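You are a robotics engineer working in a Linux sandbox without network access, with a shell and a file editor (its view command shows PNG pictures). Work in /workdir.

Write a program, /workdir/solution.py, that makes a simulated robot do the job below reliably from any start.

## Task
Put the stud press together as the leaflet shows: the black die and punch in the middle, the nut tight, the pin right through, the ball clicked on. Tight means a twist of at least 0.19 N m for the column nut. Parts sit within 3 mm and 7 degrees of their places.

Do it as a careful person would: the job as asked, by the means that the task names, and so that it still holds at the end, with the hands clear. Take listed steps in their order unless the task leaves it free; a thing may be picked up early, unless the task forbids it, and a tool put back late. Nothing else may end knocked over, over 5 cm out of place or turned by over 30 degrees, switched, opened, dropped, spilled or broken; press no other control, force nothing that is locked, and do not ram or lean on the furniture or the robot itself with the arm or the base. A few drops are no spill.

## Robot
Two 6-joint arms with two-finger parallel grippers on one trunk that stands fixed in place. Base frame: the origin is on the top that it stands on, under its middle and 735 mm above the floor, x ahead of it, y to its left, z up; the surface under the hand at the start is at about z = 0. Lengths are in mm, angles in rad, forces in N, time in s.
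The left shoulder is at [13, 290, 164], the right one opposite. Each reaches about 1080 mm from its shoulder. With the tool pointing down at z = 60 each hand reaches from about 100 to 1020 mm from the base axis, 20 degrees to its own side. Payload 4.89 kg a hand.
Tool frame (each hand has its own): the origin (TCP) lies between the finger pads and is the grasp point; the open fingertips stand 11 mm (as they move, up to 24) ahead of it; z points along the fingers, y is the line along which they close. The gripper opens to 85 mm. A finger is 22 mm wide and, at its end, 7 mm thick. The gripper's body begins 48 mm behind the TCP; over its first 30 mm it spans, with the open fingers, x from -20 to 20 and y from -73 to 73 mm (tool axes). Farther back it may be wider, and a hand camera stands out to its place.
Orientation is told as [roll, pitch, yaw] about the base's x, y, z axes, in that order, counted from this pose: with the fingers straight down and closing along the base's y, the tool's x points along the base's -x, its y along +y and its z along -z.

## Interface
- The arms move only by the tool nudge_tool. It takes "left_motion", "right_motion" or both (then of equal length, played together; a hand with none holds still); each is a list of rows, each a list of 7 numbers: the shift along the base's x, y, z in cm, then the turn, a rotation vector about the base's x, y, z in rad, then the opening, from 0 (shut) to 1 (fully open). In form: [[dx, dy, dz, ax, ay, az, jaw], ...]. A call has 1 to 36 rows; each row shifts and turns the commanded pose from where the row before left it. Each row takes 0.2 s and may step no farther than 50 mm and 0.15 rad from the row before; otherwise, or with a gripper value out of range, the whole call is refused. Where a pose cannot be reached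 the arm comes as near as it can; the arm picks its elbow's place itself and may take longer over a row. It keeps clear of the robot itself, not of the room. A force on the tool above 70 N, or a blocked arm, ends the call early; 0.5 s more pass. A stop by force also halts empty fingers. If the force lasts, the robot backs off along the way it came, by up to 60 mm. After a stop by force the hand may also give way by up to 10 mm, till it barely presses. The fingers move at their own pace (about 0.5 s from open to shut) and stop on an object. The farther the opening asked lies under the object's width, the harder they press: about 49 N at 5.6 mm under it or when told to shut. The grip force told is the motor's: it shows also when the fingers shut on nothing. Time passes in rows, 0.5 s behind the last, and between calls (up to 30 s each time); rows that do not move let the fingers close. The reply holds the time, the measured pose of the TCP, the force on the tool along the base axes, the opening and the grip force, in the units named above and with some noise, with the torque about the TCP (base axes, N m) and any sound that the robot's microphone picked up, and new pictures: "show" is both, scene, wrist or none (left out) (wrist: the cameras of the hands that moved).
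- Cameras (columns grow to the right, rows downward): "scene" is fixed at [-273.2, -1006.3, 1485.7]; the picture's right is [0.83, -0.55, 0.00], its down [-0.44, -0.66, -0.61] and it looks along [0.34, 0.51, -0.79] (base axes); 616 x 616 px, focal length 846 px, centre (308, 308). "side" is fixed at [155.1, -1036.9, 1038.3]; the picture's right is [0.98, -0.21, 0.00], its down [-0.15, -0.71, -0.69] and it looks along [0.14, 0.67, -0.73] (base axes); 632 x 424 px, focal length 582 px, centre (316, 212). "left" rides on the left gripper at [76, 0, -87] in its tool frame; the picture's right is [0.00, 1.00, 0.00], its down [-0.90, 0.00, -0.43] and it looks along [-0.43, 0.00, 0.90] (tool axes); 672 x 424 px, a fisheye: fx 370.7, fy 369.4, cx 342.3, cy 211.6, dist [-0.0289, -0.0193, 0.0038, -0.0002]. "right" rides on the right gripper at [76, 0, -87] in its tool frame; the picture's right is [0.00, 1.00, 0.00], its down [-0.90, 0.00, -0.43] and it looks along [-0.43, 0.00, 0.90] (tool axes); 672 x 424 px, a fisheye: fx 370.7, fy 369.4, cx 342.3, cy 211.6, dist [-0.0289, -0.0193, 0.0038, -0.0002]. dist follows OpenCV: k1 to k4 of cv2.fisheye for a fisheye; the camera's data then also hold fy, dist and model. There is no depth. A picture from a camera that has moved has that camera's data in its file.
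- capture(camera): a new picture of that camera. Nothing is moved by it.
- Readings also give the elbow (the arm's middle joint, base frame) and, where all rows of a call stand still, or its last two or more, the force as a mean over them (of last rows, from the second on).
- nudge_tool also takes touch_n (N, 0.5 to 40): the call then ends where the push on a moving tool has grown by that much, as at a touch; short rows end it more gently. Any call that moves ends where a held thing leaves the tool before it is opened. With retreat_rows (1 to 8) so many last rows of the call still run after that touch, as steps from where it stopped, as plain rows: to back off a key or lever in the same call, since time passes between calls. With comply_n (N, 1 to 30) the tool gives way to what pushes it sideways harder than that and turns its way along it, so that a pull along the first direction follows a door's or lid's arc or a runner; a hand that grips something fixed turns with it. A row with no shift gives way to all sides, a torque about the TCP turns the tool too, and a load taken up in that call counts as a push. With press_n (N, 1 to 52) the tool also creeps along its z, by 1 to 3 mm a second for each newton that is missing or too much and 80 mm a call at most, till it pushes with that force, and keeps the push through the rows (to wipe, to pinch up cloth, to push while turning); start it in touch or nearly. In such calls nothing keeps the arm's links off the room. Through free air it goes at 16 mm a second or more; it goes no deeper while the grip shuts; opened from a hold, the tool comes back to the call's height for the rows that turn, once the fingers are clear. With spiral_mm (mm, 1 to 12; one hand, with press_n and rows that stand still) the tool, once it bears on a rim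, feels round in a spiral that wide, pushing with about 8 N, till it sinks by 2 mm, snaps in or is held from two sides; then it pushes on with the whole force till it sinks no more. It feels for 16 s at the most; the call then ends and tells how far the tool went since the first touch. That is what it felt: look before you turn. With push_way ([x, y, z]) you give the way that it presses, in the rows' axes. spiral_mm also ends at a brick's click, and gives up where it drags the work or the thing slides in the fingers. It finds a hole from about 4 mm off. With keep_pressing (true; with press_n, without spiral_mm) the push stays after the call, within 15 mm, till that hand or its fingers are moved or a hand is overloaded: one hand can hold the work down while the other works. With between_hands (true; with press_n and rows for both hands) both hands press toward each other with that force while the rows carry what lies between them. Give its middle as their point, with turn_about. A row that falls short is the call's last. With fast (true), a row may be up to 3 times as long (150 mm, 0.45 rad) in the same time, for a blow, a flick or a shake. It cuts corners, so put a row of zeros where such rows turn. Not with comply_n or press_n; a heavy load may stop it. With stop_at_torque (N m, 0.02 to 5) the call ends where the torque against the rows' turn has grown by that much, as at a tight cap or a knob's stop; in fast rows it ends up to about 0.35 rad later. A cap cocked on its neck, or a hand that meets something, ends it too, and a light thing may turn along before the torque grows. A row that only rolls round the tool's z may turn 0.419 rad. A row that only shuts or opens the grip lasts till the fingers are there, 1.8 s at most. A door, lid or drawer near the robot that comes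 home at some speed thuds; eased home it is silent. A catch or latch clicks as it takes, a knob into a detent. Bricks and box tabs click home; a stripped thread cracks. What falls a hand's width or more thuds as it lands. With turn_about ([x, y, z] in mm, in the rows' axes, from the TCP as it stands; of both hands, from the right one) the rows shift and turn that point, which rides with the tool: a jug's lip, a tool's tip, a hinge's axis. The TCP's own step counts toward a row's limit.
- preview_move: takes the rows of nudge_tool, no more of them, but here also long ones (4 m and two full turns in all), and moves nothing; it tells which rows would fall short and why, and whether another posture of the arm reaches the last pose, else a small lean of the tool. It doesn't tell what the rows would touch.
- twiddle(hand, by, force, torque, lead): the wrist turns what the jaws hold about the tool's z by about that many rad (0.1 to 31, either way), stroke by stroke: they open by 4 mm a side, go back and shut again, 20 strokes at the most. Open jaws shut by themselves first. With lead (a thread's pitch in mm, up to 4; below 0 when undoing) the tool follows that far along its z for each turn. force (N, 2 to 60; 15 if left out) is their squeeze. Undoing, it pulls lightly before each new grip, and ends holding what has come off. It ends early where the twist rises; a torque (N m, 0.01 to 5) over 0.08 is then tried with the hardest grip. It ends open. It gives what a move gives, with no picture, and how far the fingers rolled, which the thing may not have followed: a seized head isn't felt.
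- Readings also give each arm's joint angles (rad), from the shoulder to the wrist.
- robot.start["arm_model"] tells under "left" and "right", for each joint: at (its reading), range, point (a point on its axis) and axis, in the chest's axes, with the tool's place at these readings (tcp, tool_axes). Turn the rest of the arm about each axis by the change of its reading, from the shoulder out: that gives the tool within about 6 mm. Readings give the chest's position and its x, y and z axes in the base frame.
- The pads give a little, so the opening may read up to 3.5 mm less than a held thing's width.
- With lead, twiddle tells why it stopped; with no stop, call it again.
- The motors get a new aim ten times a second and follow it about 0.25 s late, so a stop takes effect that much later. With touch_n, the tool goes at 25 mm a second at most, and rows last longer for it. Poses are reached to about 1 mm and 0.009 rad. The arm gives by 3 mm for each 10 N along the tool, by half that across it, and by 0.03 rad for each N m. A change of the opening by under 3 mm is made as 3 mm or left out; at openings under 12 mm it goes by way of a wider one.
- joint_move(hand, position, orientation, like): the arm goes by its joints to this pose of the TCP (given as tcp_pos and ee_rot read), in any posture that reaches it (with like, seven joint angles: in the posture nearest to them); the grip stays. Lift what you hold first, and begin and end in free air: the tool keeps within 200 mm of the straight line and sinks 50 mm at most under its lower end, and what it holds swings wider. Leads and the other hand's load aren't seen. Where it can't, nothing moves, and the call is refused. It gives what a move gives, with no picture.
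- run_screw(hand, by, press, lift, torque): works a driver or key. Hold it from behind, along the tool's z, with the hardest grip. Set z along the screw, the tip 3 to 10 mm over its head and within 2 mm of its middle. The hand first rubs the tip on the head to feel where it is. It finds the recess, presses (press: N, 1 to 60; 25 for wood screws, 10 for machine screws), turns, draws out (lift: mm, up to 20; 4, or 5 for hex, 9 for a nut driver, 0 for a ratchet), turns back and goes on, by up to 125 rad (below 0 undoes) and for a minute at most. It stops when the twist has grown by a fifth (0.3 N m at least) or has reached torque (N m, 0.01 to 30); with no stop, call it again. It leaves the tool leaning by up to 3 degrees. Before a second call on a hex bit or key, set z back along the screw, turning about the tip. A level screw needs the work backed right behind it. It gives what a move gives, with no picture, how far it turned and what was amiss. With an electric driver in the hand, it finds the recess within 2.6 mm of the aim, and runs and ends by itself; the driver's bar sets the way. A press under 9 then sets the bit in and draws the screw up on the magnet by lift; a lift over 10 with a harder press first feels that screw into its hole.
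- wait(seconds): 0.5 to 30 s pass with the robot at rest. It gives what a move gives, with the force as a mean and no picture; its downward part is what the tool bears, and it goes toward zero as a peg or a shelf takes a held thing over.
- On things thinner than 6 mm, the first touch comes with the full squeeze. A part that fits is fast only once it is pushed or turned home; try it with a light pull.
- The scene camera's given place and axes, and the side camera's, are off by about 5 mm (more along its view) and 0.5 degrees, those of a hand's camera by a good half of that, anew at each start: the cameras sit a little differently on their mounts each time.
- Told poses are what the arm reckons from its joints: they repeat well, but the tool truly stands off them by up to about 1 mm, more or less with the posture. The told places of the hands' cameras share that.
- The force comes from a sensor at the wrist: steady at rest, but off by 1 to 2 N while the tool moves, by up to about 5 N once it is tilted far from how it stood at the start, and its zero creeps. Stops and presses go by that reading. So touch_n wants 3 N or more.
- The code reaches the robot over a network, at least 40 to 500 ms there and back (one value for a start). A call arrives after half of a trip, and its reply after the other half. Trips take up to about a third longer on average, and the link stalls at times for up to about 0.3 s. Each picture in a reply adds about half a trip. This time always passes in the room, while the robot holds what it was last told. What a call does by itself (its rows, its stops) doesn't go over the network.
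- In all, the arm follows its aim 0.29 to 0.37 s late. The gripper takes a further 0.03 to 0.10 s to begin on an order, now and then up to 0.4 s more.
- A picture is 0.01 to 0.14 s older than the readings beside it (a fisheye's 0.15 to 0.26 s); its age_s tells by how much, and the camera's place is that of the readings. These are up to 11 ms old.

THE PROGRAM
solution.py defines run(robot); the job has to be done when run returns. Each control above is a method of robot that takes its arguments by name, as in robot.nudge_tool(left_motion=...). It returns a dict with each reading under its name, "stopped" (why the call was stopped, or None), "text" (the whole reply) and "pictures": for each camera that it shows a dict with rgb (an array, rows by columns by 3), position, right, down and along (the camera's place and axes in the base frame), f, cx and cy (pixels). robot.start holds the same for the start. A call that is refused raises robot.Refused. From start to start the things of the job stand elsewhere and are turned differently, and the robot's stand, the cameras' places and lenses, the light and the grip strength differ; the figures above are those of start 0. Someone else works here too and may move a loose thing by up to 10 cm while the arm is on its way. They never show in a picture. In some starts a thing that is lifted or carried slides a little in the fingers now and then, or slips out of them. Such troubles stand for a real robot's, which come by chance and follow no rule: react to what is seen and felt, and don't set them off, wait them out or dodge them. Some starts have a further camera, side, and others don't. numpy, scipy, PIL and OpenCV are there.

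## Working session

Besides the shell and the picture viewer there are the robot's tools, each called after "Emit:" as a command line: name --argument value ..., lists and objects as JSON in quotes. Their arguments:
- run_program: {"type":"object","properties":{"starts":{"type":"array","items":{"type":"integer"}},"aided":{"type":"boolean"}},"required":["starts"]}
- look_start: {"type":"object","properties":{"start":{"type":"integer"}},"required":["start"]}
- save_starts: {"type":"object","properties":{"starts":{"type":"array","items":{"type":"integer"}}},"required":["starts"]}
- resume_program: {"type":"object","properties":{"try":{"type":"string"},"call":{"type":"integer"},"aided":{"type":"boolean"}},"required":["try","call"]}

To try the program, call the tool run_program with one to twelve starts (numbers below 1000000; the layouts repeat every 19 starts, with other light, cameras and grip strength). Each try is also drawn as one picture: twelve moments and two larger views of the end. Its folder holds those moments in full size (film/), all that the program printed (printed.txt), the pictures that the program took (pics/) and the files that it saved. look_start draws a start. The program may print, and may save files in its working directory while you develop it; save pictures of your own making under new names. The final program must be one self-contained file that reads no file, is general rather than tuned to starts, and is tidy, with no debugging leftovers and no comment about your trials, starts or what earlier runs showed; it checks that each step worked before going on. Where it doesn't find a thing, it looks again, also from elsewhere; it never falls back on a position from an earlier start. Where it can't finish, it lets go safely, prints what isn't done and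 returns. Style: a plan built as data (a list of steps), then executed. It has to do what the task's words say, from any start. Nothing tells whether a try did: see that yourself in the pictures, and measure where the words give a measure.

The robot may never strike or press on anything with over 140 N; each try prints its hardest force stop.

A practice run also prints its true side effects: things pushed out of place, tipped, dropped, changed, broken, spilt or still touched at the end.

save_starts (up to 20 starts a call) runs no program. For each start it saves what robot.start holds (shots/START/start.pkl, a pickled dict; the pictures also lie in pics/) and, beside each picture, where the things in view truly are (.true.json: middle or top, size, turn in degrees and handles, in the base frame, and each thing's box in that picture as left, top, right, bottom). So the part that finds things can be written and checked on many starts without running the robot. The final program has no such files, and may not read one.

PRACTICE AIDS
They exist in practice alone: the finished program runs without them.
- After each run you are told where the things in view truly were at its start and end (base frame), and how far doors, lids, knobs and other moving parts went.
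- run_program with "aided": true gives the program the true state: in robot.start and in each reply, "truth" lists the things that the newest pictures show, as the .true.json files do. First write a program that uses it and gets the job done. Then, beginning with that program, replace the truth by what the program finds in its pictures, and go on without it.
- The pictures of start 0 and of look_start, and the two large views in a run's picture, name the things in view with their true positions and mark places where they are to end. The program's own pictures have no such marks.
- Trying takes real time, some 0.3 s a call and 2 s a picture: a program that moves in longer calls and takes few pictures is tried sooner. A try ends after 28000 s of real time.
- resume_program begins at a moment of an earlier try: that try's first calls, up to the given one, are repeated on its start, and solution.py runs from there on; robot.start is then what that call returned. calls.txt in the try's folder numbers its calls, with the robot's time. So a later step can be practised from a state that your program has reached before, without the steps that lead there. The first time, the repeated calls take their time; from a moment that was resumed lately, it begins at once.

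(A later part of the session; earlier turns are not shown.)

```bash
cd /workdir; cat src/c_arm.py src/d_vision.py
```

```text
# ---------------------------------------------------------------- the arms

OPEN = 85.0
CAMERA_MOUNT = pose((76, 0, -87), turn(Y * -0.4435) @ turn(Z * np.pi / 2))


class Setback(Exception):
    """A move or a check did not go as planned; the step may be tried again."""


class Missing(Exception):
    """A part cannot be found at all."""


def tool_rotation(direction, yaw):
    """Fingers along `direction`, swung there from straight down after a turn by `yaw`."""
    return turn_onto(-Z, direction) @ turn(Z * yaw) @ DOWN


def sphere_chain(*links):
    """Rows of (x, y, z, radius) along links given as (start, end, radius, count)."""
    return np.concatenate([np.column_stack([start + np.arange(count)[:, None] / (count - 1) * (end - start),
                                            np.full(count, radius)]) for start, end, radius, count in links])


def sphere_gap(some, others):
    return (norm(some[:, None, :3] - others[:, :3]) - some[:, None, 3] - others[:, 3]).min()


HAND_SPHERES = np.array([[0, 0, 0, 26], [0, 35, -35, 30], [0, -35, -35, 30], [0, 40, -72, 28], [0, -40, -72, 28],
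                         [0, 0, -105, 44], [0, 0, -150, 42], [82, 0, -100, 25], [-40, 0, -100, 24]], float)


@dataclass
class Posture:
    """Where an arm's links are, as spheres, and how its wrist is rolled."""
    turret: float
    roll: float
    trunk: np.ndarray
    forearm: np.ndarray
    wrist: np.ndarray
    hand: np.ndarray

    @cached_property
    def links(self):
        return np.concatenate([self.trunk, self.forearm, self.wrist])

    @cached_property
    def spheres(self):
        return np.concatenate([self.links, self.hand])


class Arm:
    def __init__(self, robot, name):
        self.robot, self.name, self.reply = robot, name, robot.start
        self.side = 1 if name == "left" else -1
        model = robot.start["arm_model"][name]
        point, across = np.array(model["point"]), np.array(model["axis"][1])
        self.ranges = np.array(model["range"])[[0, 1, 3, 4, 5, 6]]
        self.root = point[0] + robot.start["chest position"]
        self.column = sphere_chain((self.root - Z * 140, self.root, 68, 4))
        self.offset = (point[5] - point[0]) @ across
        self.upper, self.fore = (norm(cross(point[j] - point[i], across)) for i, j in ((1, 3), (3, 4)))
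        self.reach = (np.array(model["tcp"]) - point[5]) @ np.array(model["tool_axes"][2])
        self.crank = (point[6] - point[5]) @ np.array(model["axis"][5]) * self.side
        self.aim, self.opening = self.tool, min(OPEN, self.width)
        self.mount = np.eye(4)  # where the camera truly sits, from its told place
        self.tint = None  # the colour of the board in this camera
        self.load = None  # the part in the fingers
        self.heard = []

    @property
    def tool(self):
        rotation = Rotation.from_euler("xyz", self.reply[self.name + "_ee_rot"]).as_matrix() @ DOWN
        return pose(self.reply[self.name + "_tcp_pos"], rotation)

    @property
    def width(self):
        return self.reply[self.name + "_width"]

    @property
    def force(self):
        return np.array(self.reply[self.name + "_wrist_force"])

    def posture(self, tool, spare=0.08):
        """The elbow-up posture that reaches this pose with `spare` left in each joint, or None."""
        along = tool[:3, 2]
        wrist = tool[:3, 3] - self.reach * along
        radius = norm((wrist - self.root)[:2])
        if radius < abs(self.offset) + 25:
            return None
        turret = heading(wrist - self.root) - math.asin(self.offset / radius)
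        ahead = np.array([math.cos(turret), math.sin(turret), 0])
        across = cross(Z, ahead)
        crank = unit(cross(along, across))
        knee = wrist - self.crank * crank - self.root
        out, up = knee @ ahead, knee[2]
        cosine = (out ** 2 + up ** 2 - self.upper ** 2 - self.fore ** 2) / (2 * self.upper * self.fore)
        if abs(cosine) > 0.95 + 0.04 * (cosine < 0) or abs(along @ across) > 0.92:
            return None
        bend = math.acos(cosine)
        lift = math.atan2(out, up) - math.atan2(self.fore * math.sin(bend), self.upper + self.fore * cosine)
        roll = math.atan2(-tool[:3, 1] @ crank, -tool[:3, 0] @ crank)
        joints = np.array([turret, lift, bend, lift + bend + math.atan2(crank[2], crank @ ahead), np.pi / 2, roll])
        if (joints < self.ranges[:, 0] + spare).any() or (joints > self.ranges[:, 1] - spare).any():
            return None
        aside = across * np.sign(self.offset)
        elbow = self.root + self.upper * (ahead * math.sin(lift) + Z * math.cos(lift))
        knee = self.root + ahead * out + Z * up
        return Posture(
            turret, roll,
            sphere_chain((self.root - Z * 140, self.root, 68, 4), (self.root, self.root + aside * 145, 62, 4),
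                         (self.root + aside * 138, elbow + aside * 138, 56, 9)),
            sphere_chain((elbow + aside * 140, elbow, 60, 3), (elbow, knee + aside * 7, 44, 9)),
            sphere_chain((knee, knee + aside * 134, 44, 4), (wrist - crank * 110, wrist, 44, 3),
                         (wrist - along * 15, wrist + along * 50, 44, 3)),
            np.column_stack([apply(tool, HAND_SPHERES[:, :3]), HAND_SPHERES[:, 3]]))

    def yaw_of(self, tool):
        """The tool's yaw, counted so that the wrist does not wind past its stop."""
        yaw = heading(-(turn_onto(tool[:3, 2], -Z) @ tool[:3, 0]))
        posture = self.posture(tool, -0.1)
        wound = posture.turret + posture.roll if posture else 0.0
        return yaw + 2 * np.pi * round((wound - yaw) / (2 * np.pi))

    def leg(self, start, goal, step):
        """Poses along the straight way from start to goal, a row apart."""
        shift, swing = goal[:3, 3] - start[:3, 3], angle_between(start[:3, 2], goal[:3, 2])
        first, last = self.yaw_of(start), self.yaw_of(goal)
        count = max(1, math.ceil(max(norm(shift) / step, math.hypot(1.2 * swing, last - first) / 0.135)))
        return [pose(start[:3, 3] + share * shift,
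                     tool_rotation(unit(start[:3, 2] + share * (goal[:3, 2] - start[:3, 2])), first + share * (last - first)))
                for share in np.arange(1, count + 1) / count]

    def rows(self, poses):
        rows, last = [], self.aim
        for goal in poses:
            shift, twist = (goal[:3, 3] - last[:3, 3]) / 10, rotvec_of(goal[:3, :3] @ last[:3, :3].T)
            count = max(1, math.ceil(norm(twist) / 0.148))
            rows += [[*map(float, shift / count), *map(float, twist / count), float(self.opening / OPEN)]] * count
            last = goal
        return rows

    def can_follow(self, goals):
        """The robot's own word on whether it reaches all poses on the way through these goals."""
        poses = [p for start, goal in zip([self.aim] + goals, goals) for p in self.leg(start, goal, 45)]
        keep = sorted(set(np.linspace(0, len(poses) - 1, 34).round().astype(int)))
        rows, last = [], self.aim
        for goal in (poses[k] for k in keep):
            rows.append([*map(float, (goal[:3, 3] - last[:3, 3]) / 10),
                         *map(float, rotvec_of(goal[:3, :3] @ last[:3, :3].T)), float(self.opening / OPEN)])
            last = goal
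        try:
            return "fall short" not in self.robot.preview_move(**{self.name + "_motion": rows})["text"]
        except self.robot.Refused:
            return False

    def move(self, *goals, opening=None, step=45, rest=0, show=False, **options):
        """Go through the goals in straight legs, then stand for `rest` rows.  Returns why it stopped, if it did."""
        self.opening = self.opening if opening is None else float(np.clip(opening, 0, OPEN))
        poses = []
        for start, goal in zip((self.aim,) + goals, goals):
            if not np.allclose(start, goal, atol=1e-4):
                poses += poses[-1:] + self.leg(start, goal, step)
        goal = poses[-1] if poses else self.aim
        rows = self.rows(poses + [goal] * max(rest, 3 * show, not poses))
        for first in range(0, len(rows), 36):
            shown = {"show": "wrist"} if show and first + 36 >= len(rows) else {}
            self.reply = self.robot.nudge_tool(**{self.name + "_motion": rows[first:first + 36]}, **shown, **options)
            self.heard.append(self.reply.get("heard") or "")
            if self.reply["stopped"] or "out of reach" in self.reply["text"]:
                break
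        stopped, miss = self.reply["stopped"], self.tool[:3, 3] - goal[:3, 3]
        astray = norm(miss) > 6 or angle_between(self.tool[:3, 0], goal[:3, 0]) > 0.08
        self.aim = self.tool if stopped or astray or "press_n" in options else shifted(goal, 0.4 * miss)
        if self.load and self.width < 0.7 * self.load.grip.width - 1:
            self.load.lost = True
            raise Setback(f"the {self.unload().kind.name} has left the fingers")
        if not options and (stopped or astray):
            raise Setback(f"the {self.name} arm did not get where it was sent ({stopped or 'out of reach'})")
        return stopped

    def unload(self):
        """Count the held part as standing where it now is."""
        part, self.load = self.load, None
        part.pose, part.grip = self.tool @ part.grip.hold, None
        return part

    def trim(self, goal, way):
        """Bring the TCP as close to the line through the goal along `way` as the joints allow."""
        for _ in range(3):
            self.move(goal, step=10, rest=1)
            if norm(cross(self.tool[:3, 3] - goal[:3, 3], way)) < 0.35:
                break

    def screw(self, torque, pitch):
        """Turn what lies between the fingers down its thread for a while; True once it is that tight."""
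        self.reply = self.robot.twiddle(hand=self.name, by=31, torque=torque, lead=pitch)
        self.aim, self.opening = self.tool, self.width
        return "rose to the torque" in (self.reply["stopped"] or "")

    def unwind(self, back):
        """Draw the hand back, and roll it away from the wrist's stop."""
        roll = -0.4 * np.sign(self.reply[self.name + "_joint angles"][-1])
        goal = self.aim @ pose(-Z * back, turn(Z * roll))
        self.reply = self.robot.nudge_tool(**{self.name + "_motion": self.rows([goal])})
        self.aim = goal

    def picture(self):
        """A picture from the hand at rest: the one that came with the last move, or a new one."""
        picture = self.reply["pictures"].get(self.name)
        if picture is None or self.reply is self.robot.start:
            picture = self.robot.capture(camera=self.name)["pictures"][self.name]
        return picture
# ---------------------------------------------------------------- pictures and fitting

class View:
    """A picture from a hand's fisheye camera.  `screen` is the robot's own bulk as it stood."""

    def __init__(self, picture, arm, screen):
        axes = np.array([picture["right"], picture["down"], picture["along"]]).T
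        self.told = pose(picture["position"], Rotation.from_matrix(axes).as_matrix())
        self.focal, self.centre = np.array([picture["f"], picture["fy"]]), np.array([picture["cx"], picture["cy"]])
        self.lens = np.array([*picture["dist"][::-1], 1.0])
        self.rgb, self.size = picture["rgb"], np.array(picture["rgb"].shape[1::-1])
        self.arm, self.screen = arm, screen
        self.camera = self.told @ arm.mount

    @property
    def eye(self):
        return self.camera[:3, 3]

    def moved(self, change):
        """The same view, with the camera and its screen moved in this way."""
        view = copy.copy(self)
        view.camera, view.screen = change @ self.camera, self.screen.at(change)
        return view

    def project(self, points, camera=None):
        local = apply(inverse(self.camera if camera is None else camera), points)
        radial = np.maximum(norm(local[..., :2]), 1e-9)
        angle = np.minimum(np.arctan2(radial, local[..., 2]), 1.45)
        return local[..., :2] * (angle * np.polyval(self.lens, angle ** 2) / radial)[..., None] * self.focal + self.centre

    def rays(self, pixels):
        flat = (pixels - self.centre) / self.focal
        angle = radial = np.maximum(norm(flat), 1e-9)
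        for _ in range(6):
            angle = radial / np.polyval(self.lens, angle ** 2)
        local = np.concatenate([flat * (np.sin(angle) / radial)[..., None], np.cos(angle)[..., None]], -1)
        return local @ self.camera[:3, :3].T

    def sample(self, image, pixels):
        pixels = pixels.astype(np.float32)
        return cv2.remap(image, pixels if pixels.ndim == 3 else pixels[None], None, cv2.INTER_LINEAR).reshape(
            pixels.shape[:-1] + image.shape[2:]) if pixels.size else np.zeros(pixels.shape[:-1] + image.shape[2:])

    def shows(self, points, others):
        """Which points lie in the picture and are hidden neither by the robot nor by the other bulk."""
        pixels, sight = self.project(points), self.eye - points
        shown = ((pixels > 4) & (pixels < self.size - 5)).all(-1)
        if shown.any():
            middle, reach = points[shown].mean(0), norm(np.ptp(points[shown], axis=0)) / 2 + 12
            line = np.linspace(middle, self.eye, math.ceil(norm(middle - self.eye) / 20) + 1)
            bulk = self.screen + others
            bulk = bulk[bulk.distances(line).min(1) < reach]
            shown[shown] = bulk.hit(points[shown], unit(sight[shown]), 0.8) > norm(sight[shown]) - 12
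        return shown

    @cached_property
    def free(self):
        """1 where the robot does not hide the view."""
        grid = np.stack(np.meshgrid(*(np.arange(3.5, side, 8) for side in self.size)), -1)
        rays = self.rays(grid).reshape(-1, 3)
        free = np.isinf(self.screen.hit(self.eye + 12 * rays, rays)).reshape(grid.shape[:2]).astype(np.float32)
        return cv2.resize(cv2.erode(free, np.ones((3, 3))), tuple(map(int, self.size)))

    def shade(self, rgb):
        """Log colours, counted from the board's."""
        return np.log((rgb + np.float32(8)) / np.float32(self.arm.tint + 8))

    def colours(self, blur):
        return self.shade(cv2.GaussianBlur(self.rgb.astype(np.float32), (0, 0), blur))

    @cached_property
    def soft(self):
        return cv2.GaussianBlur(self.rgb, (0, 0), 1)

    @cached_property
    def slopes(self):
        """Colour gradients as squared vectors, so that light-dark and dark-light edges count alike."""
        image = cv2.GaussianBlur(np.log(self.rgb + np.float32(25)), (0, 0), 0.7)
        across, down = (cv2.Scharr(image, cv2.CV_32F, *order) / 32 for order in ((1, 0), (0, 1)))
        return np.dstack([(across ** 2 - down ** 2).sum(2), 2 * (across * down).sum(2)])

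    def edges_near(self, pixels, normals, reach):
        """Offset and contrast of the likeliest edge along each normal."""
        offsets = np.arange(-reach - 0.5, reach + 0.6, 0.25)
        slopes = self.sample(self.slopes, pixels[:, None] + offsets[:, None] * normals[:, None])
        u, v = normals.T[..., None]
        contrast = np.sqrt(np.maximum(slopes[..., 0] * (u * u - v * v) + slopes[..., 1] * 2 * u * v, 0))
        contrast = ndimage.gaussian_filter1d(contrast, 2, axis=1, mode="nearest")
        before, here, after = contrast[:, :-2], contrast[:, 1:-1], contrast[:, 2:]
        merit = ((here >= before) & (here > after)) * np.sqrt(here) * np.exp(-1.4 * (offsets[1:-1] / reach) ** 2)
        best = np.arange(len(pixels)), merit.argmax(1)
        bend = np.minimum(before[best] - 2 * here[best] + after[best], -1e-9)
        fraction = np.clip(0.5 * (before[best] - after[best]) / bend, -0.5, 0.5)
        return offsets[1:-1][best[1]] + 0.25 * fraction, here[best] * (merit[best] > 0)


def rarity(tangents):
    """Weights that let the few edges across a long part count against the many along it."""
    spread = tangents.T @ tangents / len(tangents)
    return 1 / (0.1 + np.einsum("ij,jk,ik->i", tangents, spread, tangents))


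class Trace:
    """The outline of a shape in one view, matched to the picture's edges."""

    def __init__(self, view, shape, placing, others):
        points, tangents = shape.outline(apply(inverse(placing), view.eye))
        slant = norm(cross(tangents, unit(points - apply(inverse(placing), view.eye))))
        shown = view.shows(apply(placing, points), others) & (slant > 0.15)
        self.view, self.points, self.tangents = view, points[shown], tangents[shown]
        self.share = shown.mean() if len(shown) else 0.0

    def match(self, placing, reach):
        pixels = self.view.project(apply(placing, self.points))
        self.normals = unit(self.view.project(apply(placing, self.points + 0.1 * self.tangents)) - pixels) @ [[0, 1], [-1, 0]]
        self.offsets, contrast = self.view.edges_near(pixels, self.normals, reach)
        self.targets = pixels + self.offsets[:, None] * self.normals
        self.weights = np.clip((contrast - 0.008) / 0.03, 0, 1)
        return self

    def misses(self, placing, camera=None):
        return ((self.view.project(apply(placing, self.points), camera) - self.targets) * self.normals).sum(1)

    @property
    def support(self):
        """For each point, how well an edge lies right under it."""
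        return self.weights * np.exp(-0.5 * (self.offsets / 1.2) ** 2)


def solve(misses, weights, values, leeway, scale):
    """Robust Gauss-Newton steps on `misses(values)`; each value is drawn towards 0 by its leeway."""
    for _ in range(3):
        miss = misses(values)
        slope = np.stack([(misses(values + 1e-3 * change) - miss) / 1e-3 for change in np.diag(leeway)], 1)
        weighted = slope.T * weights / (1 + (miss / scale) ** 2) / scale ** 2
        pull = values / np.maximum(leeway, 1e-9)
        values = values - leeway * np.linalg.solve(weighted @ slope + np.eye(len(values)), weighted @ miss + pull)
    return values


def nudged(placing, values, about, axes=np.eye(3)):
    return shifted(turned(placing, turn(axes @ values[3:6]), about), axes @ values[:3])


def fit(shape, start, views, others, leeway, reaches=(5, 3.5, 2.5, 2, 1.5), axes=np.eye(3)):
    """The pose near `start` in which the shape's outline lies on the edges in the views.

    `leeway` tells how far it is expected to be shifted along, and turned about, each of the axes.
    """
    values, placing, about = np.zeros(6), start, apply(start, shape.centre)
    for number, reach in enumerate(reaches):
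        if number % 2 == 0:
            traces = [trace for view in views if len((trace := Trace(view, shape, placing, others)).points) > 8]
        if not traces:
            break
        weights = np.concatenate([trace.match(placing, reach).weights * min(1, 40 / len(trace.points)) for trace in traces])
        values = solve(lambda v: np.concatenate([trace.misses(nudged(start, v, about, axes)) for trace in traces]),
                       weights, values, np.array(leeway, float), 0.35 * reach)
        placing = nudged(start, values, about, axes)
    return placing


def edge_support(shape, placing, views, others):
    traces = [trace.match(placing, 2) for view in views if len((trace := Trace(view, shape, placing, others)).points) > 8]
    if not traces:
        return 0.0
    return np.average(np.concatenate([trace.support for trace in traces]),
                      weights=rarity(np.concatenate([trace.tangents for trace in traces])))


def calibrate(views, bench, others):
    """Where the camera truly sits on its hand, and where the bench stands, from views of the press's base."""
    traces = []
    for view in views:
        placing = fit(BASE_SHAPE, bench, [view], others, (6, 6, 6, 0.02, 0.02, 0.02), (12, 9, 6, 4, 3, 2, 1.5))
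        traces.append(Trace(view, BASE_SHAPE, placing, others).match(placing, 1.5))

    def unpack(values):
        return nudged(np.eye(4), values[:6], np.zeros(3)), nudged(bench, values[6:], bench[:3, 3])

    def misses(values):
        mount, placing = unpack(values)
        return np.concatenate([trace.misses(placing, trace.view.told @ mount) for trace in traces])

    weights = np.concatenate([trace.weights * 40 / len(trace.points) for trace in traces])
    values, leeway = np.zeros(12), np.array([3, 3, 4, 0.008, 0.008, 0.008, 20, 20, 0.7, 0, 0, 0.1])
    for scale in (8, 3, 1.5):
        values = solve(misses, weights, values, leeway, scale)
    return *unpack(values), np.average(np.abs(misses(values)), weights=weights)
```

```bash
cd /workdir; cat src/e_finder.py src/f_cell.py
```

```text
# ---------------------------------------------------------------- finding things

def ramp(values, low, high):
    return np.clip((values - low) / (high - low), 0, 1)


def paint_share(colours, paint):
    """How likely each of these colours (log RGB, with the board's at 0) is that paint."""
    red, green, blue = np.moveaxis(colours, -1, 0)
    warm, yellow = red - green, green - blue
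    if paint == "green":
        return ramp(yellow - warm, 0.1, 0.25) * ramp(-warm, 0.1, 0.2)
    if paint == "blue":
        return ramp(-yellow, 0.2, 0.32) * ramp(-warm, 0.1, 0.2)
    if paint == "yellow":
        return np.maximum(ramp(yellow, 0.28, 0.5), 0.6 * ramp(red, 0.35, 0.5) * ramp(yellow, -0.1, 0.1))
    if paint == "red":
        return ramp(warm - 0.25 * yellow, 0.2, 0.4)
    neutral = ramp(np.maximum(abs(warm + 0.04), abs(yellow + 0.06)), 0.36, 0.22)
    return neutral * (ramp(green, -0.5, -0.95) if paint == "black" else ramp(green, -1.05, -0.7))


class Volume:
    """What the views agree on in each cell of a box, outside the known things: level edges, and paints."""

    def __init__(self, views, low, high, cell, paints, known):
        self.low, self.pitch = np.array(low, float), np.array([cell, cell, 2 * cell])
        self.counts = np.ceil((high - self.low) / self.pitch / [4, 4, 1]).astype(int) * [4, 4, 1]
        self.strides = np.array([1, self.counts[0], self.counts[0] * self.counts[1]])
        size = tuple(map(int, self.counts[:2]))
        sparse = [np.arange(1.5, count, 4) for count in size]
        floor = self.low + np.stack([*np.meshgrid(*sparse), np.zeros((len(sparse[1]), len(sparse[0])))], -1) * cell
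        sums = np.zeros((3 + len(paints), *self.counts[::-1]), np.float32)
        for view in views:
            blur = max(0.7, 0.45 * cell * view.focal[0] / max(view.eye[2], norm(view.eye - floor).min()))
            image = np.dstack([view.colours(blur), view.free])
            for level, layer in enumerate(np.moveaxis(sums, 1, 0)):
                pixels = cv2.resize(view.project(floor + Z * level * self.pitch[2]).astype(np.float32), size)
                flat = view.sample(image, pixels)
                weight = cv2.erode(flat[..., 3], np.ones((3, 3)))
                left, top, width, height = cv2.boundingRect((weight > 0).astype(np.uint8))
                if min(width, height) < 3:
                    continue
                window = np.s_[top:top + height, left:left + width]
                colours = np.ascontiguousarray(flat[window][..., :3])
                along, across = (cv2.Sobel(colours, cv2.CV_32F, *order, scale=1 / 8) for order in ((1, 0), (0, 1)))
                a, b, c = (np.einsum("...i,...i", *pair) for pair in ((along, along), (across, across), (along, across)))
                shares = [paint_share(colours, paint) for paint in paints]
                for total, term in zip(layer, [1, (a - b) / (a + b + 0.003), 2 * c / (a + b + 0.003), *shares]):
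                    total[window] += weight[window] * term
        sums[1:] /= np.maximum(sums[0], 1.7)
        sums = sums.reshape(len(sums), -1)
        marked = np.flatnonzero(sum(abs(values) for values in sums[1:]) > 0.3)
        marked = marked[self.place(marked)[:, 2] > BOARD_TOP + 2]
        places = self.place(marked)
        for k in range(len(known.half)):
            sums[:, marked[known[k:k + 1].distance(places) < 1.5]] = 0
        self.edges, self.paints = sums[1:3], dict(zip(paints, sums[3:]))

    def place(self, cells):
        return self.low + np.asarray(cells)[..., None] // self.strides % self.counts * self.pitch

    def search(self, shape, paint, up, headings, heights):
        """The best (merit, pose) for each heading, with the shape's `up` up and its lowest point within `heights`."""
        tilt = turn_onto(up, Z)
        template = Template(shape, paint, tuple(unit(up)))
        coloured = paint in self.paints
        evidence = self.paints.get(paint)
        anchor = template.painted[0] if coloured else template.edges[0]
        first, last = np.clip(np.round((np.add(heights, anchor[2] - template.foot) - self.low[2]) / self.pitch[2]), 0, None).astype(int)
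        band = np.s_[first * self.strides[2]:(last + 1) * self.strides[2]]
        starts = band.start + np.flatnonzero((evidence[band] if coloured else np.hypot(*self.edges[:, band])) > 0.3)
        for angle in headings if len(starts) else ():
            spin, cells, merit = turn(Z * angle), starts, 0.0

            def read(values, points):
                offsets = np.round((points - anchor) @ spin.T / self.pitch).astype(int) @ self.strides
                return values.take(cells[:, None] + offsets, mode="clip")

            for chunk, keep in ((np.s_[:2], 0.25), (np.s_[2:8], 0.2), (np.s_[8:20], 0.2), (np.s_[20:], 1)):
                directions = 2 * (template.directions[chunk] + angle)
                merit = merit - sum(read(values, template.edges[chunk]) @ (wave(directions) * template.level[chunk])
                                    for values, wave in zip(self.edges, (np.cos, np.sin)))
                if coloured:
                    merit = merit + (read(evidence, template.painted[chunk]) - 0.6 * read(evidence, template.halo[chunk])).sum(1)
                count = min(len(cells), max(150, int(keep * len(cells))))
                best = np.argpartition(-merit, count - 1)[:count]
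                cells, merit = cells[best], merit[best]
            places, merit = self.place(cells[np.argsort(-merit)]), -np.sort(-merit)
            for _ in range(30 if len(headings) == 1 else 5):
                if not len(merit):
                    break
                yield merit[0] / Template.COUNT, pose(places[0] - spin @ anchor, spin @ tilt)
                apart = norm((places - places[0])[:, :2]) > 12
                places, merit = places[apart], merit[apart]


@lru_cache(maxsize=None)
class Template:
    """Samples of a shape as seen from above: on its edges, on its paint and just beside it."""
    COUNT = 60

    def __init__(self, shape, paint, up):
        tilt, pick = turn_onto(up, Z), np.random.default_rng(0).permutation

        def some(count):
            return np.resize(pick(count), self.COUNT)

        points, tangents = (values @ tilt.T for values in shape.outline(shape.centre + 2000 * np.array(up)))
        level = np.flatnonzero(abs(tangents[:, 2]) < 0.8)
        odds = rarity(tangents[level])
        level = np.random.default_rng(0).choice(level, self.COUNT, len(level) < self.COUNT, odds / odds.sum())
        self.edges, self.directions = points[level], np.arctan2(tangents[level, 1], tangents[level, 0])
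        self.level = norm(tangents[level, :2])
        points, normals, _ = shape.painted(paint)
        painted = points - 1.5 * normals
        self.painted = painted[some(len(painted))] @ tilt.T
        self.painted[0] = self.painted[(shape.bulk.distance(self.painted @ tilt) - 0.02 * self.painted[:, 2]).argmin()]
        halo = points + 6 * normals
        halo = halo[np.isinf(shape.bulk.hit(halo + 200 * np.array(up), -np.array([up]), -4))]
        self.halo, self.foot = halo[some(len(halo))] @ tilt.T, (shape.skin @ up).min()


def paint_support(shape, paint, placing, views, others):
    """How much of the shape's visible paint the views show where it should be."""
    faces = shape.painted(paint)
    points, normals, owners = (values[::1 + len(values) // 200] for values in faces)
    points, normals = apply(placing, points), normals @ placing[:3, :3].T
    seen, sums = np.zeros((2, len(shape.solids)))
    for view in views:
        shown = (normals * unit(view.eye - points)).sum(1) > 0.3
        shown[shown] = view.shows(points[shown], others + shape.bulk.at(placing))
        np.add.at(seen, owners[shown], 1)
        np.add.at(sums, owners[shown], paint_share(view.shade(view.sample(view.soft, view.project(points[shown]))), paint))
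    return math.exp(np.average(np.log((sums + 0.1) / (seen + 0.1)), weights=np.minimum(seen, 15))) if seen.any() else 0.0


def best_views(views, point, others, count=4):
    """The nearest few of the views that show the point, from directions well apart."""
    costs = {view: norm(view.eye - point) / 200 + norm(view.project(point) - view.centre) / 400
             for view in views if view.shows(point[None], others)[0]}
    chosen = []
    while costs and len(chosen) < count:
        chosen.append(min(costs, key=costs.get))
        costs = {view: cost + 2 * max(0, 0.6 - angle_between(view.eye - point, chosen[-1].eye - point))
                 for view, cost in costs.items() if view is not chosen[-1]}
    return chosen


def likeness(kind, placing, views, others):
    """From 0 to 1, how well the views show a part of this kind in this pose."""
    return edge_support(kind.shape, placing, views, others) * math.sqrt(paint_support(kind.shape, kind.paint, placing, views, others))


def refine(kind, guess, views, others):
    """Fits the part to the views again and again while that makes it likelier; gives (likeness, kind, pose)."""
    scale = np.mean([view.focal[0] / norm(view.eye - apply(guess, kind.shape.centre)) for view in views])
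    reach, best = scale * (2.5 + 0.04 * kind.shape.radius), (-1, kind, guess)
    for _ in range(3):
        placing = fit(kind.shape, best[2], views, others, (3, 3, 1.5, 0.1, 0.1, 0.1), np.geomspace(max(reach, 3), 1.6, 4))
        score = likeness(kind, placing, views, others) - 0.03 * max(0, kind.misfit(placing, others) - 1.5)
        gain, best = score - best[0], max(best, (score, kind, placing), key=lambda find: find[0])
        if gain < 0.02 or score < 0.2:
            break
    return best


def polish(find, views, others):
    """Tries a doubtful find leaning in other ways, for as long as one of them is likelier."""
    for _ in range(3):
        score, kind, placing = find
        if score < 0.72:
            middle = apply(placing, kind.probes.mean(0))
            find = max((refine(kind, turned(placing, turn(0.17 * axis), middle), views, others) for axis in circle(6)),
                       key=lambda find: find[0])
        if find[0] < score + 0.015:
            return score, kind, placing
    return find


def identify(wanted, views, low, high, others, cell, fallen=False, hints=()):
    """Finds parts of the wanted kinds in a box; gives a list of (likeness, kind, pose), the surest first."""
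    known = others.near((low + high) / 2, norm(high - low) / 2)
    volume = Volume(views, low, high, cell, sorted({kind.paint for kind in wanted} - {"grey"}), known)
    finds = [refine(kind, placing, views, others) for kind, placing in hints]
    for kind in dict.fromkeys(wanted):
        guesses = []
        for up in kind.rests + kind.falls * fallen:
            count = 1 if kind.round and abs(up[2]) == 1 else max(16, round(np.pi * kind.shape.radius / cell))
            guesses += volume.search(kind.shape, kind.paint, up, steps(np.pi, 2 * np.pi / count), (-2, high[2] if fallen else 21))
        rested = []
        for merit, guess in sorted(guesses, key=lambda guess: -guess[0])[:500]:
            sunk = kind.gaps(guess, others).min()
            if abs(sunk) < 11:
                guess = shifted(guess, -Z * sunk)
                rested.append((merit - 0.02 * abs(sunk) - 0.06 * kind.misfit(guess, others), guess))
            if len(rested) > 60 * wanted.count(kind) + 60:
                break
        tried = []
        for merit, guess in sorted(rested, key=lambda guess: -guess[0]):
            centre = apply(guess, kind.shape.centre)
            near = [other for other in tried if norm(apply(other, kind.shape.centre) - centre) < 0.5 * kind.shape.radius + 6]
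            if len(near) >= 4 or any(kind.apart(guess, other) < 0.15 * kind.shape.radius + 6 for other in near):
                continue
            tried.append(guess)
            chosen = best_views(views, centre, others[:0])
            if len(chosen) > 1:
                finds.append(refine(kind, guess, chosen, others))
            if len(tried) >= 4 + 4 * wanted.count(kind):
                break
    chosen, wanted = [], list(wanted)
    for find in sorted(finds, key=lambda find: -find[0] - 0.002 * min(find[1].shape.radius, 40)):
        _, kind, placing = find
        if kind in wanted and not kind.overlaps(placing, sum((other.shape.bulk.at(at) for _, other, at in chosen), others)):
            chosen.append(polish(find, best_views(views, apply(placing, kind.shape.centre), others[:0]), others))
            wanted.remove(kind)
    return chosen
# ---------------------------------------------------------------- moving about

UNKNOWN = Bulk.of([box((150, 900), (-900, 900), (-50, 200))])  # what is kept clear of until the bench is found
LOOSE_PARTS = Bulk.of([box((-200, 380), (-540, 600), (0, 100))])  # and until the parts are found
MEETING_PLACES = np.array(list(itertools.product((340, 440), (0, -170, 170), (170, 250, 340))), float)


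@dataclass(eq=False)
class Part:
    kind: Kind
    pose: np.ndarray  # where it was last known to be
    grip: "Grip" = None  # while it is in the fingers
    lost: bool = False
    fitted: bool = False
    setbacks: int = 0

    @property
    def middle(self):
        return apply(self.pose, self.kind.shape.centre)

    @property
    def bulk(self):
        return self.kind.shape.bulk.at(self.pose)


def ball_bulk(spheres):
    count = len(spheres)
    return Bulk(spheres[:, None, :3], np.tile(np.eye(3), (count, 1, 1)), np.tile(spheres[:, None, 3:], 3),
                np.zeros((count, 1, 3), bool))


def hand_bulk(opening):
    ends, rest = gripper(round(min(opening, OPEN)))
    return ends.bulk + rest.bulk


def hand_gap(opening, tool, obstacles, enough=30.0):
    return min(gap(shape, tool, obstacles, enough) for shape in gripper(round(opening)))


def looking(eye, target, yaw):
    """The tool's pose in which its camera stands at `eye` and has `target` a little clear of the fingers."""
    rotation = tool_rotation(unit(target - eye), yaw) @ turn(Y * 0.32)
    return pose(eye - rotation @ CAMERA_MOUNT[:3, 3], rotation)


class Cell:
    """The two arms, and what is known of the things around them."""

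    def __init__(self, robot):
        self.robot, self.arms = robot, [Arm(robot, name) for name in HANDS]
        self.bench, self.parts, self.surveyed = None, [], False

    def other(self, arm):
        return self.arms[arm is self.arms[0]]

    def arms_for(self, point):
        """The arms, the one that is better placed for this point first."""
        return sorted(self.arms, key=lambda arm: abs(norm((point - arm.root)[:2]) - 300))

    def things(self, *but):
        """All that is known to stand about, other than the robot and the parts named."""
        if self.bench is None:
            return CAMERA_POLE
        standing = [part.bulk for part in self.parts if not (part.grip or part.lost or part in but)]
        return sum(standing, (BOARD.bulk + HOLDERS + ROOM).at(self.bench) + CAMERA_POLE)

    def obstacles(self):
        if self.surveyed:
            return self.things()
        return self.things() + (UNKNOWN if self.bench is None else LOOSE_PARTS.at(self.bench))

    @staticmethod
    def body(arm):
        """The arm as it stands, with its hand."""
        return ball_bulk(arm.posture(arm.tool, -1).links) + hand_bulk(arm.width).at(arm.tool)

    def stance(self, arm, tool, obstacles, spare=0.08):
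        """The arm's posture at this pose if its links are clear of the obstacles and of each other."""
        posture = arm.posture(tool, spare)
        if posture is None:
            return None
        pairs = ((posture.hand, posture.trunk, 36), (posture.wrist, posture.trunk, 29), (posture.hand, posture.forearm[:-2], 5),
                 (posture.spheres, self.other(arm).column, 36))
        if any(sphere_gap(some, others) < least + 100 * spare for some, others, least in pairs):
            return None
        links = posture.links[8:]
        return posture if (obstacles.distance(links[:, :3]) - links[:, 3]).min() > 9 + 100 * spare else None

    @staticmethod
    def clearance(arm, tool, obstacles):
        """How near the hand and its load come to the obstacles."""
        if arm.load:
            return min(hand_gap(arm.load.grip.width, tool, obstacles), gap(arm.load.kind.shape, tool @ arm.load.grip.hold, obstacles))
        return hand_gap(arm.opening, tool, obstacles)

    def route(self, arm, goal, obstacles):
        """The lowest clear way to the goal, as (waypoints, postures on the way); None if there is none."""
        start, margin = arm.aim, 18
        first, last = (min(margin, self.clearance(arm, tool, obstacles) - 1.5) for tool in (start, goal))
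        ways = [([goal], [min(first, last) if norm(goal[:3, 3] - start[:3, 3]) < 40 else margin])]
        for outward, height in itertools.product((0, 480, 600), np.arange(min(start[2, 3], goal[2, 3]), 440, 35)):
            up, over = (shifted(tool, Z * max(0, height - tool[2, 3])) for tool in (start, goal))
            if outward:
                legs = arm.leg(up, over, 60)
                middle = legs[len(legs) // 2]
                radial = (middle[:3, 3] - arm.root) * [1, 1, 0]
                ways.append(([up, shifted(middle, unit(radial) * outward - radial), over, goal], [first, margin, margin, last]))
            else:
                ways.append(([up, over, goal], [first, margin, last]))
        for way, margins in ways:
            checks = [(tool, margin) for a, b, margin in zip([start] + way, way, margins) for tool in arm.leg(a, b, 20)]
            postures = []
            for k in sorted(range(len(checks)), key=lambda k: k % 8):
                tool, margin = checks[k]
                postures.append(self.stance(arm, tool, obstacles, 0.03))
                if postures[-1] is None or self.clearance(arm, tool, obstacles) < margin:
                    break
            else:
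                return way, postures
        return None

    def park(self, arm, spheres):
        """Move this arm to a resting place that is clear of the spheres."""
        obstacles = self.obstacles() + self.body(self.other(arm))
        for swing, reach in ((0.3, 400), (0.15, 400), (0, 380), (0.6, 380), (1.0, 380), (1.6, 380), (2.2, 380)):
            if self.bench is None and swing > 0:
                continue
            rotation = turn(Z * swing * arm.side)
            place = pose(arm.root + rotation @ [reach, arm.offset, 190], rotation @ DOWN)
            posture = self.stance(arm, place, obstacles)
            if posture and sphere_gap(posture.spheres, spheres) > 45 and (found := self.route(arm, place, obstacles)):
                arm.move(*found[0])
                return
        raise Setback(f"the {arm.name} arm is in the way")

    def travel(self, arm, goal, then=(), show=False):
        """Go to the goal by a clear way; the other arm also makes room for the poses that are to follow."""
        found, other = self.route(arm, goal, self.obstacles()), self.other(arm)
        if found is None:
            raise Setback(f"no clear way for the {arm.name} arm")
        spheres = np.concatenate([posture.spheres for posture in found[1] + [arm.posture(tool, -1) for tool in then]])
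        if sphere_gap(other.posture(other.aim, -1).spheres, spheres) < 45:
            self.park(other, spheres)
        arm.move(*found[0], show=show)

    def meetings(self, arm, offsets):
        """Yields poses for this arm, each with the one of the `offsets` from it that the other hand can then take."""
        other, things = self.other(arm), self.things()
        rotations = np.array([tool_rotation(way, yaw) for way in sphere(110) if way[2] < 0.2 for yaw in steps(np.pi, np.pi / 6)])
        ways = rotations[:, None, :, 2], np.einsum("aij,bj->abi", rotations, np.array(offsets)[:, :3, 2])
        costs = sum(np.arccos(-way[..., 2].clip(-1, 1)) ** 2 + 0.8 * hand.side * way[..., 1] + 9 * (way[..., 2] > 0.2)
                    for hand, way in zip((arm, other), ways))
        costs = costs[..., None] + MEETING_PLACES[:, 2] / 300 + abs(MEETING_PLACES[:, 1]) / 1000

        @lru_cache(maxsize=None)
        def own(rotation, place):
            tool = pose(MEETING_PLACES[place], rotations[rotation])
            posture = self.stance(arm, tool, things)
            return tool, posture if posture and self.clearance(arm, tool, things) > 25 else None

        for rotation, offset, place in zip(*np.unravel_index(np.argsort(costs, axis=None)[:8000], costs.shape)):
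            tool, posture = own(rotation, place)
            for approach in (tool @ offsets[offset], backed(tool @ offsets[offset], 110)):
                partner = posture and self.stance(other, approach, things)
                if not partner or min(sphere_gap(partner.links, posture.spheres), sphere_gap(partner.hand, posture.links),
                                      self.clearance(other, approach, things)) < 25:
                    break
            else:
                yield tool, offsets[offset]

    def meet(self, arm, offsets, standoff=0.0):
        """Bring the other hand to one of the `offsets` from this one, less the standoff, and take a picture."""
        other = self.other(arm)
        for tool, offset in itertools.islice(self.meetings(arm, offsets), 0, 60, 6):
            if self.route(arm, tool, self.things()):
                self.travel(arm, tool)
                obstacles = self.things() + self.body(arm) + arm.load.kind.shape.bulk.at(tool @ arm.load.grip.hold)
                if found := self.route(other, backed(tool @ offset, 110), obstacles):
                    other.move(*found[0], backed(tool @ offset, standoff), show=True)
                    return offset
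        raise Setback("the hands find no place to meet")

    def view(self, arm):
        screen = self.body(self.other(arm)) + ball_bulk(arm.posture(arm.tool, -1).trunk) + hand_bulk(arm.width).at(arm.tool)
        if self.bench is not None:
            screen += ROOM[1:].at(self.bench)
        return View(arm.picture(), arm, screen + CAMERA_POLE)

    def look(self, arm, target, spots):
        """A view of the target from the first of the spots, given as (eye, yaw), that the hand can get to."""
        obstacles = self.obstacles()
        tools = (looking(eye, target, yaw) for eye, yaw in spots)
        clear = (tool for tool in tools if self.stance(arm, tool, obstacles) and self.clearance(arm, tool, obstacles) > 25)
        for tool in itertools.islice(clear, 5):
            try:
                self.travel(arm, tool, show=True)
                return self.view(arm)
            except Setback:
                continue
        return None

    def look_closely(self, target, size, earlier, things, pitch=0.7):
        """A slanting view of the target from near by, from another side than the earlier views."""
        for arm in self.arms_for(target):
            spots, outward = [], heading(target - arm.root)
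            for distance, slant, swing in itertools.product((165, 200, 250, 320), (pitch, 0.6 * pitch), steps(2.7, 0.3)):
                sight = turn(Z * (outward + swing)) @ [math.sin(slant), 0, -math.cos(slant)]
                eye = target - (distance + size) * sight
                alike = sum(max(0, 0.85 - angle_between(sight, target - view.eye)) for view in earlier)
                hidden = things.hit(target[None] - 12 * sight, -sight[None], -4)[0] < distance
                cost = distance / 100 + 2 * (pitch - slant) + 0.25 * abs(swing) + 4 * alike + 2 * hidden
                spots.append((cost + 0.15 * abs(outward + swing - arm.yaw_of(arm.aim)), eye, outward + swing))
            if view := self.look(arm, target, [spot[1:] for spot in sorted(spots, key=lambda spot: spot[0])]):
                return view
        raise Setback("no hand can get a close look")
```

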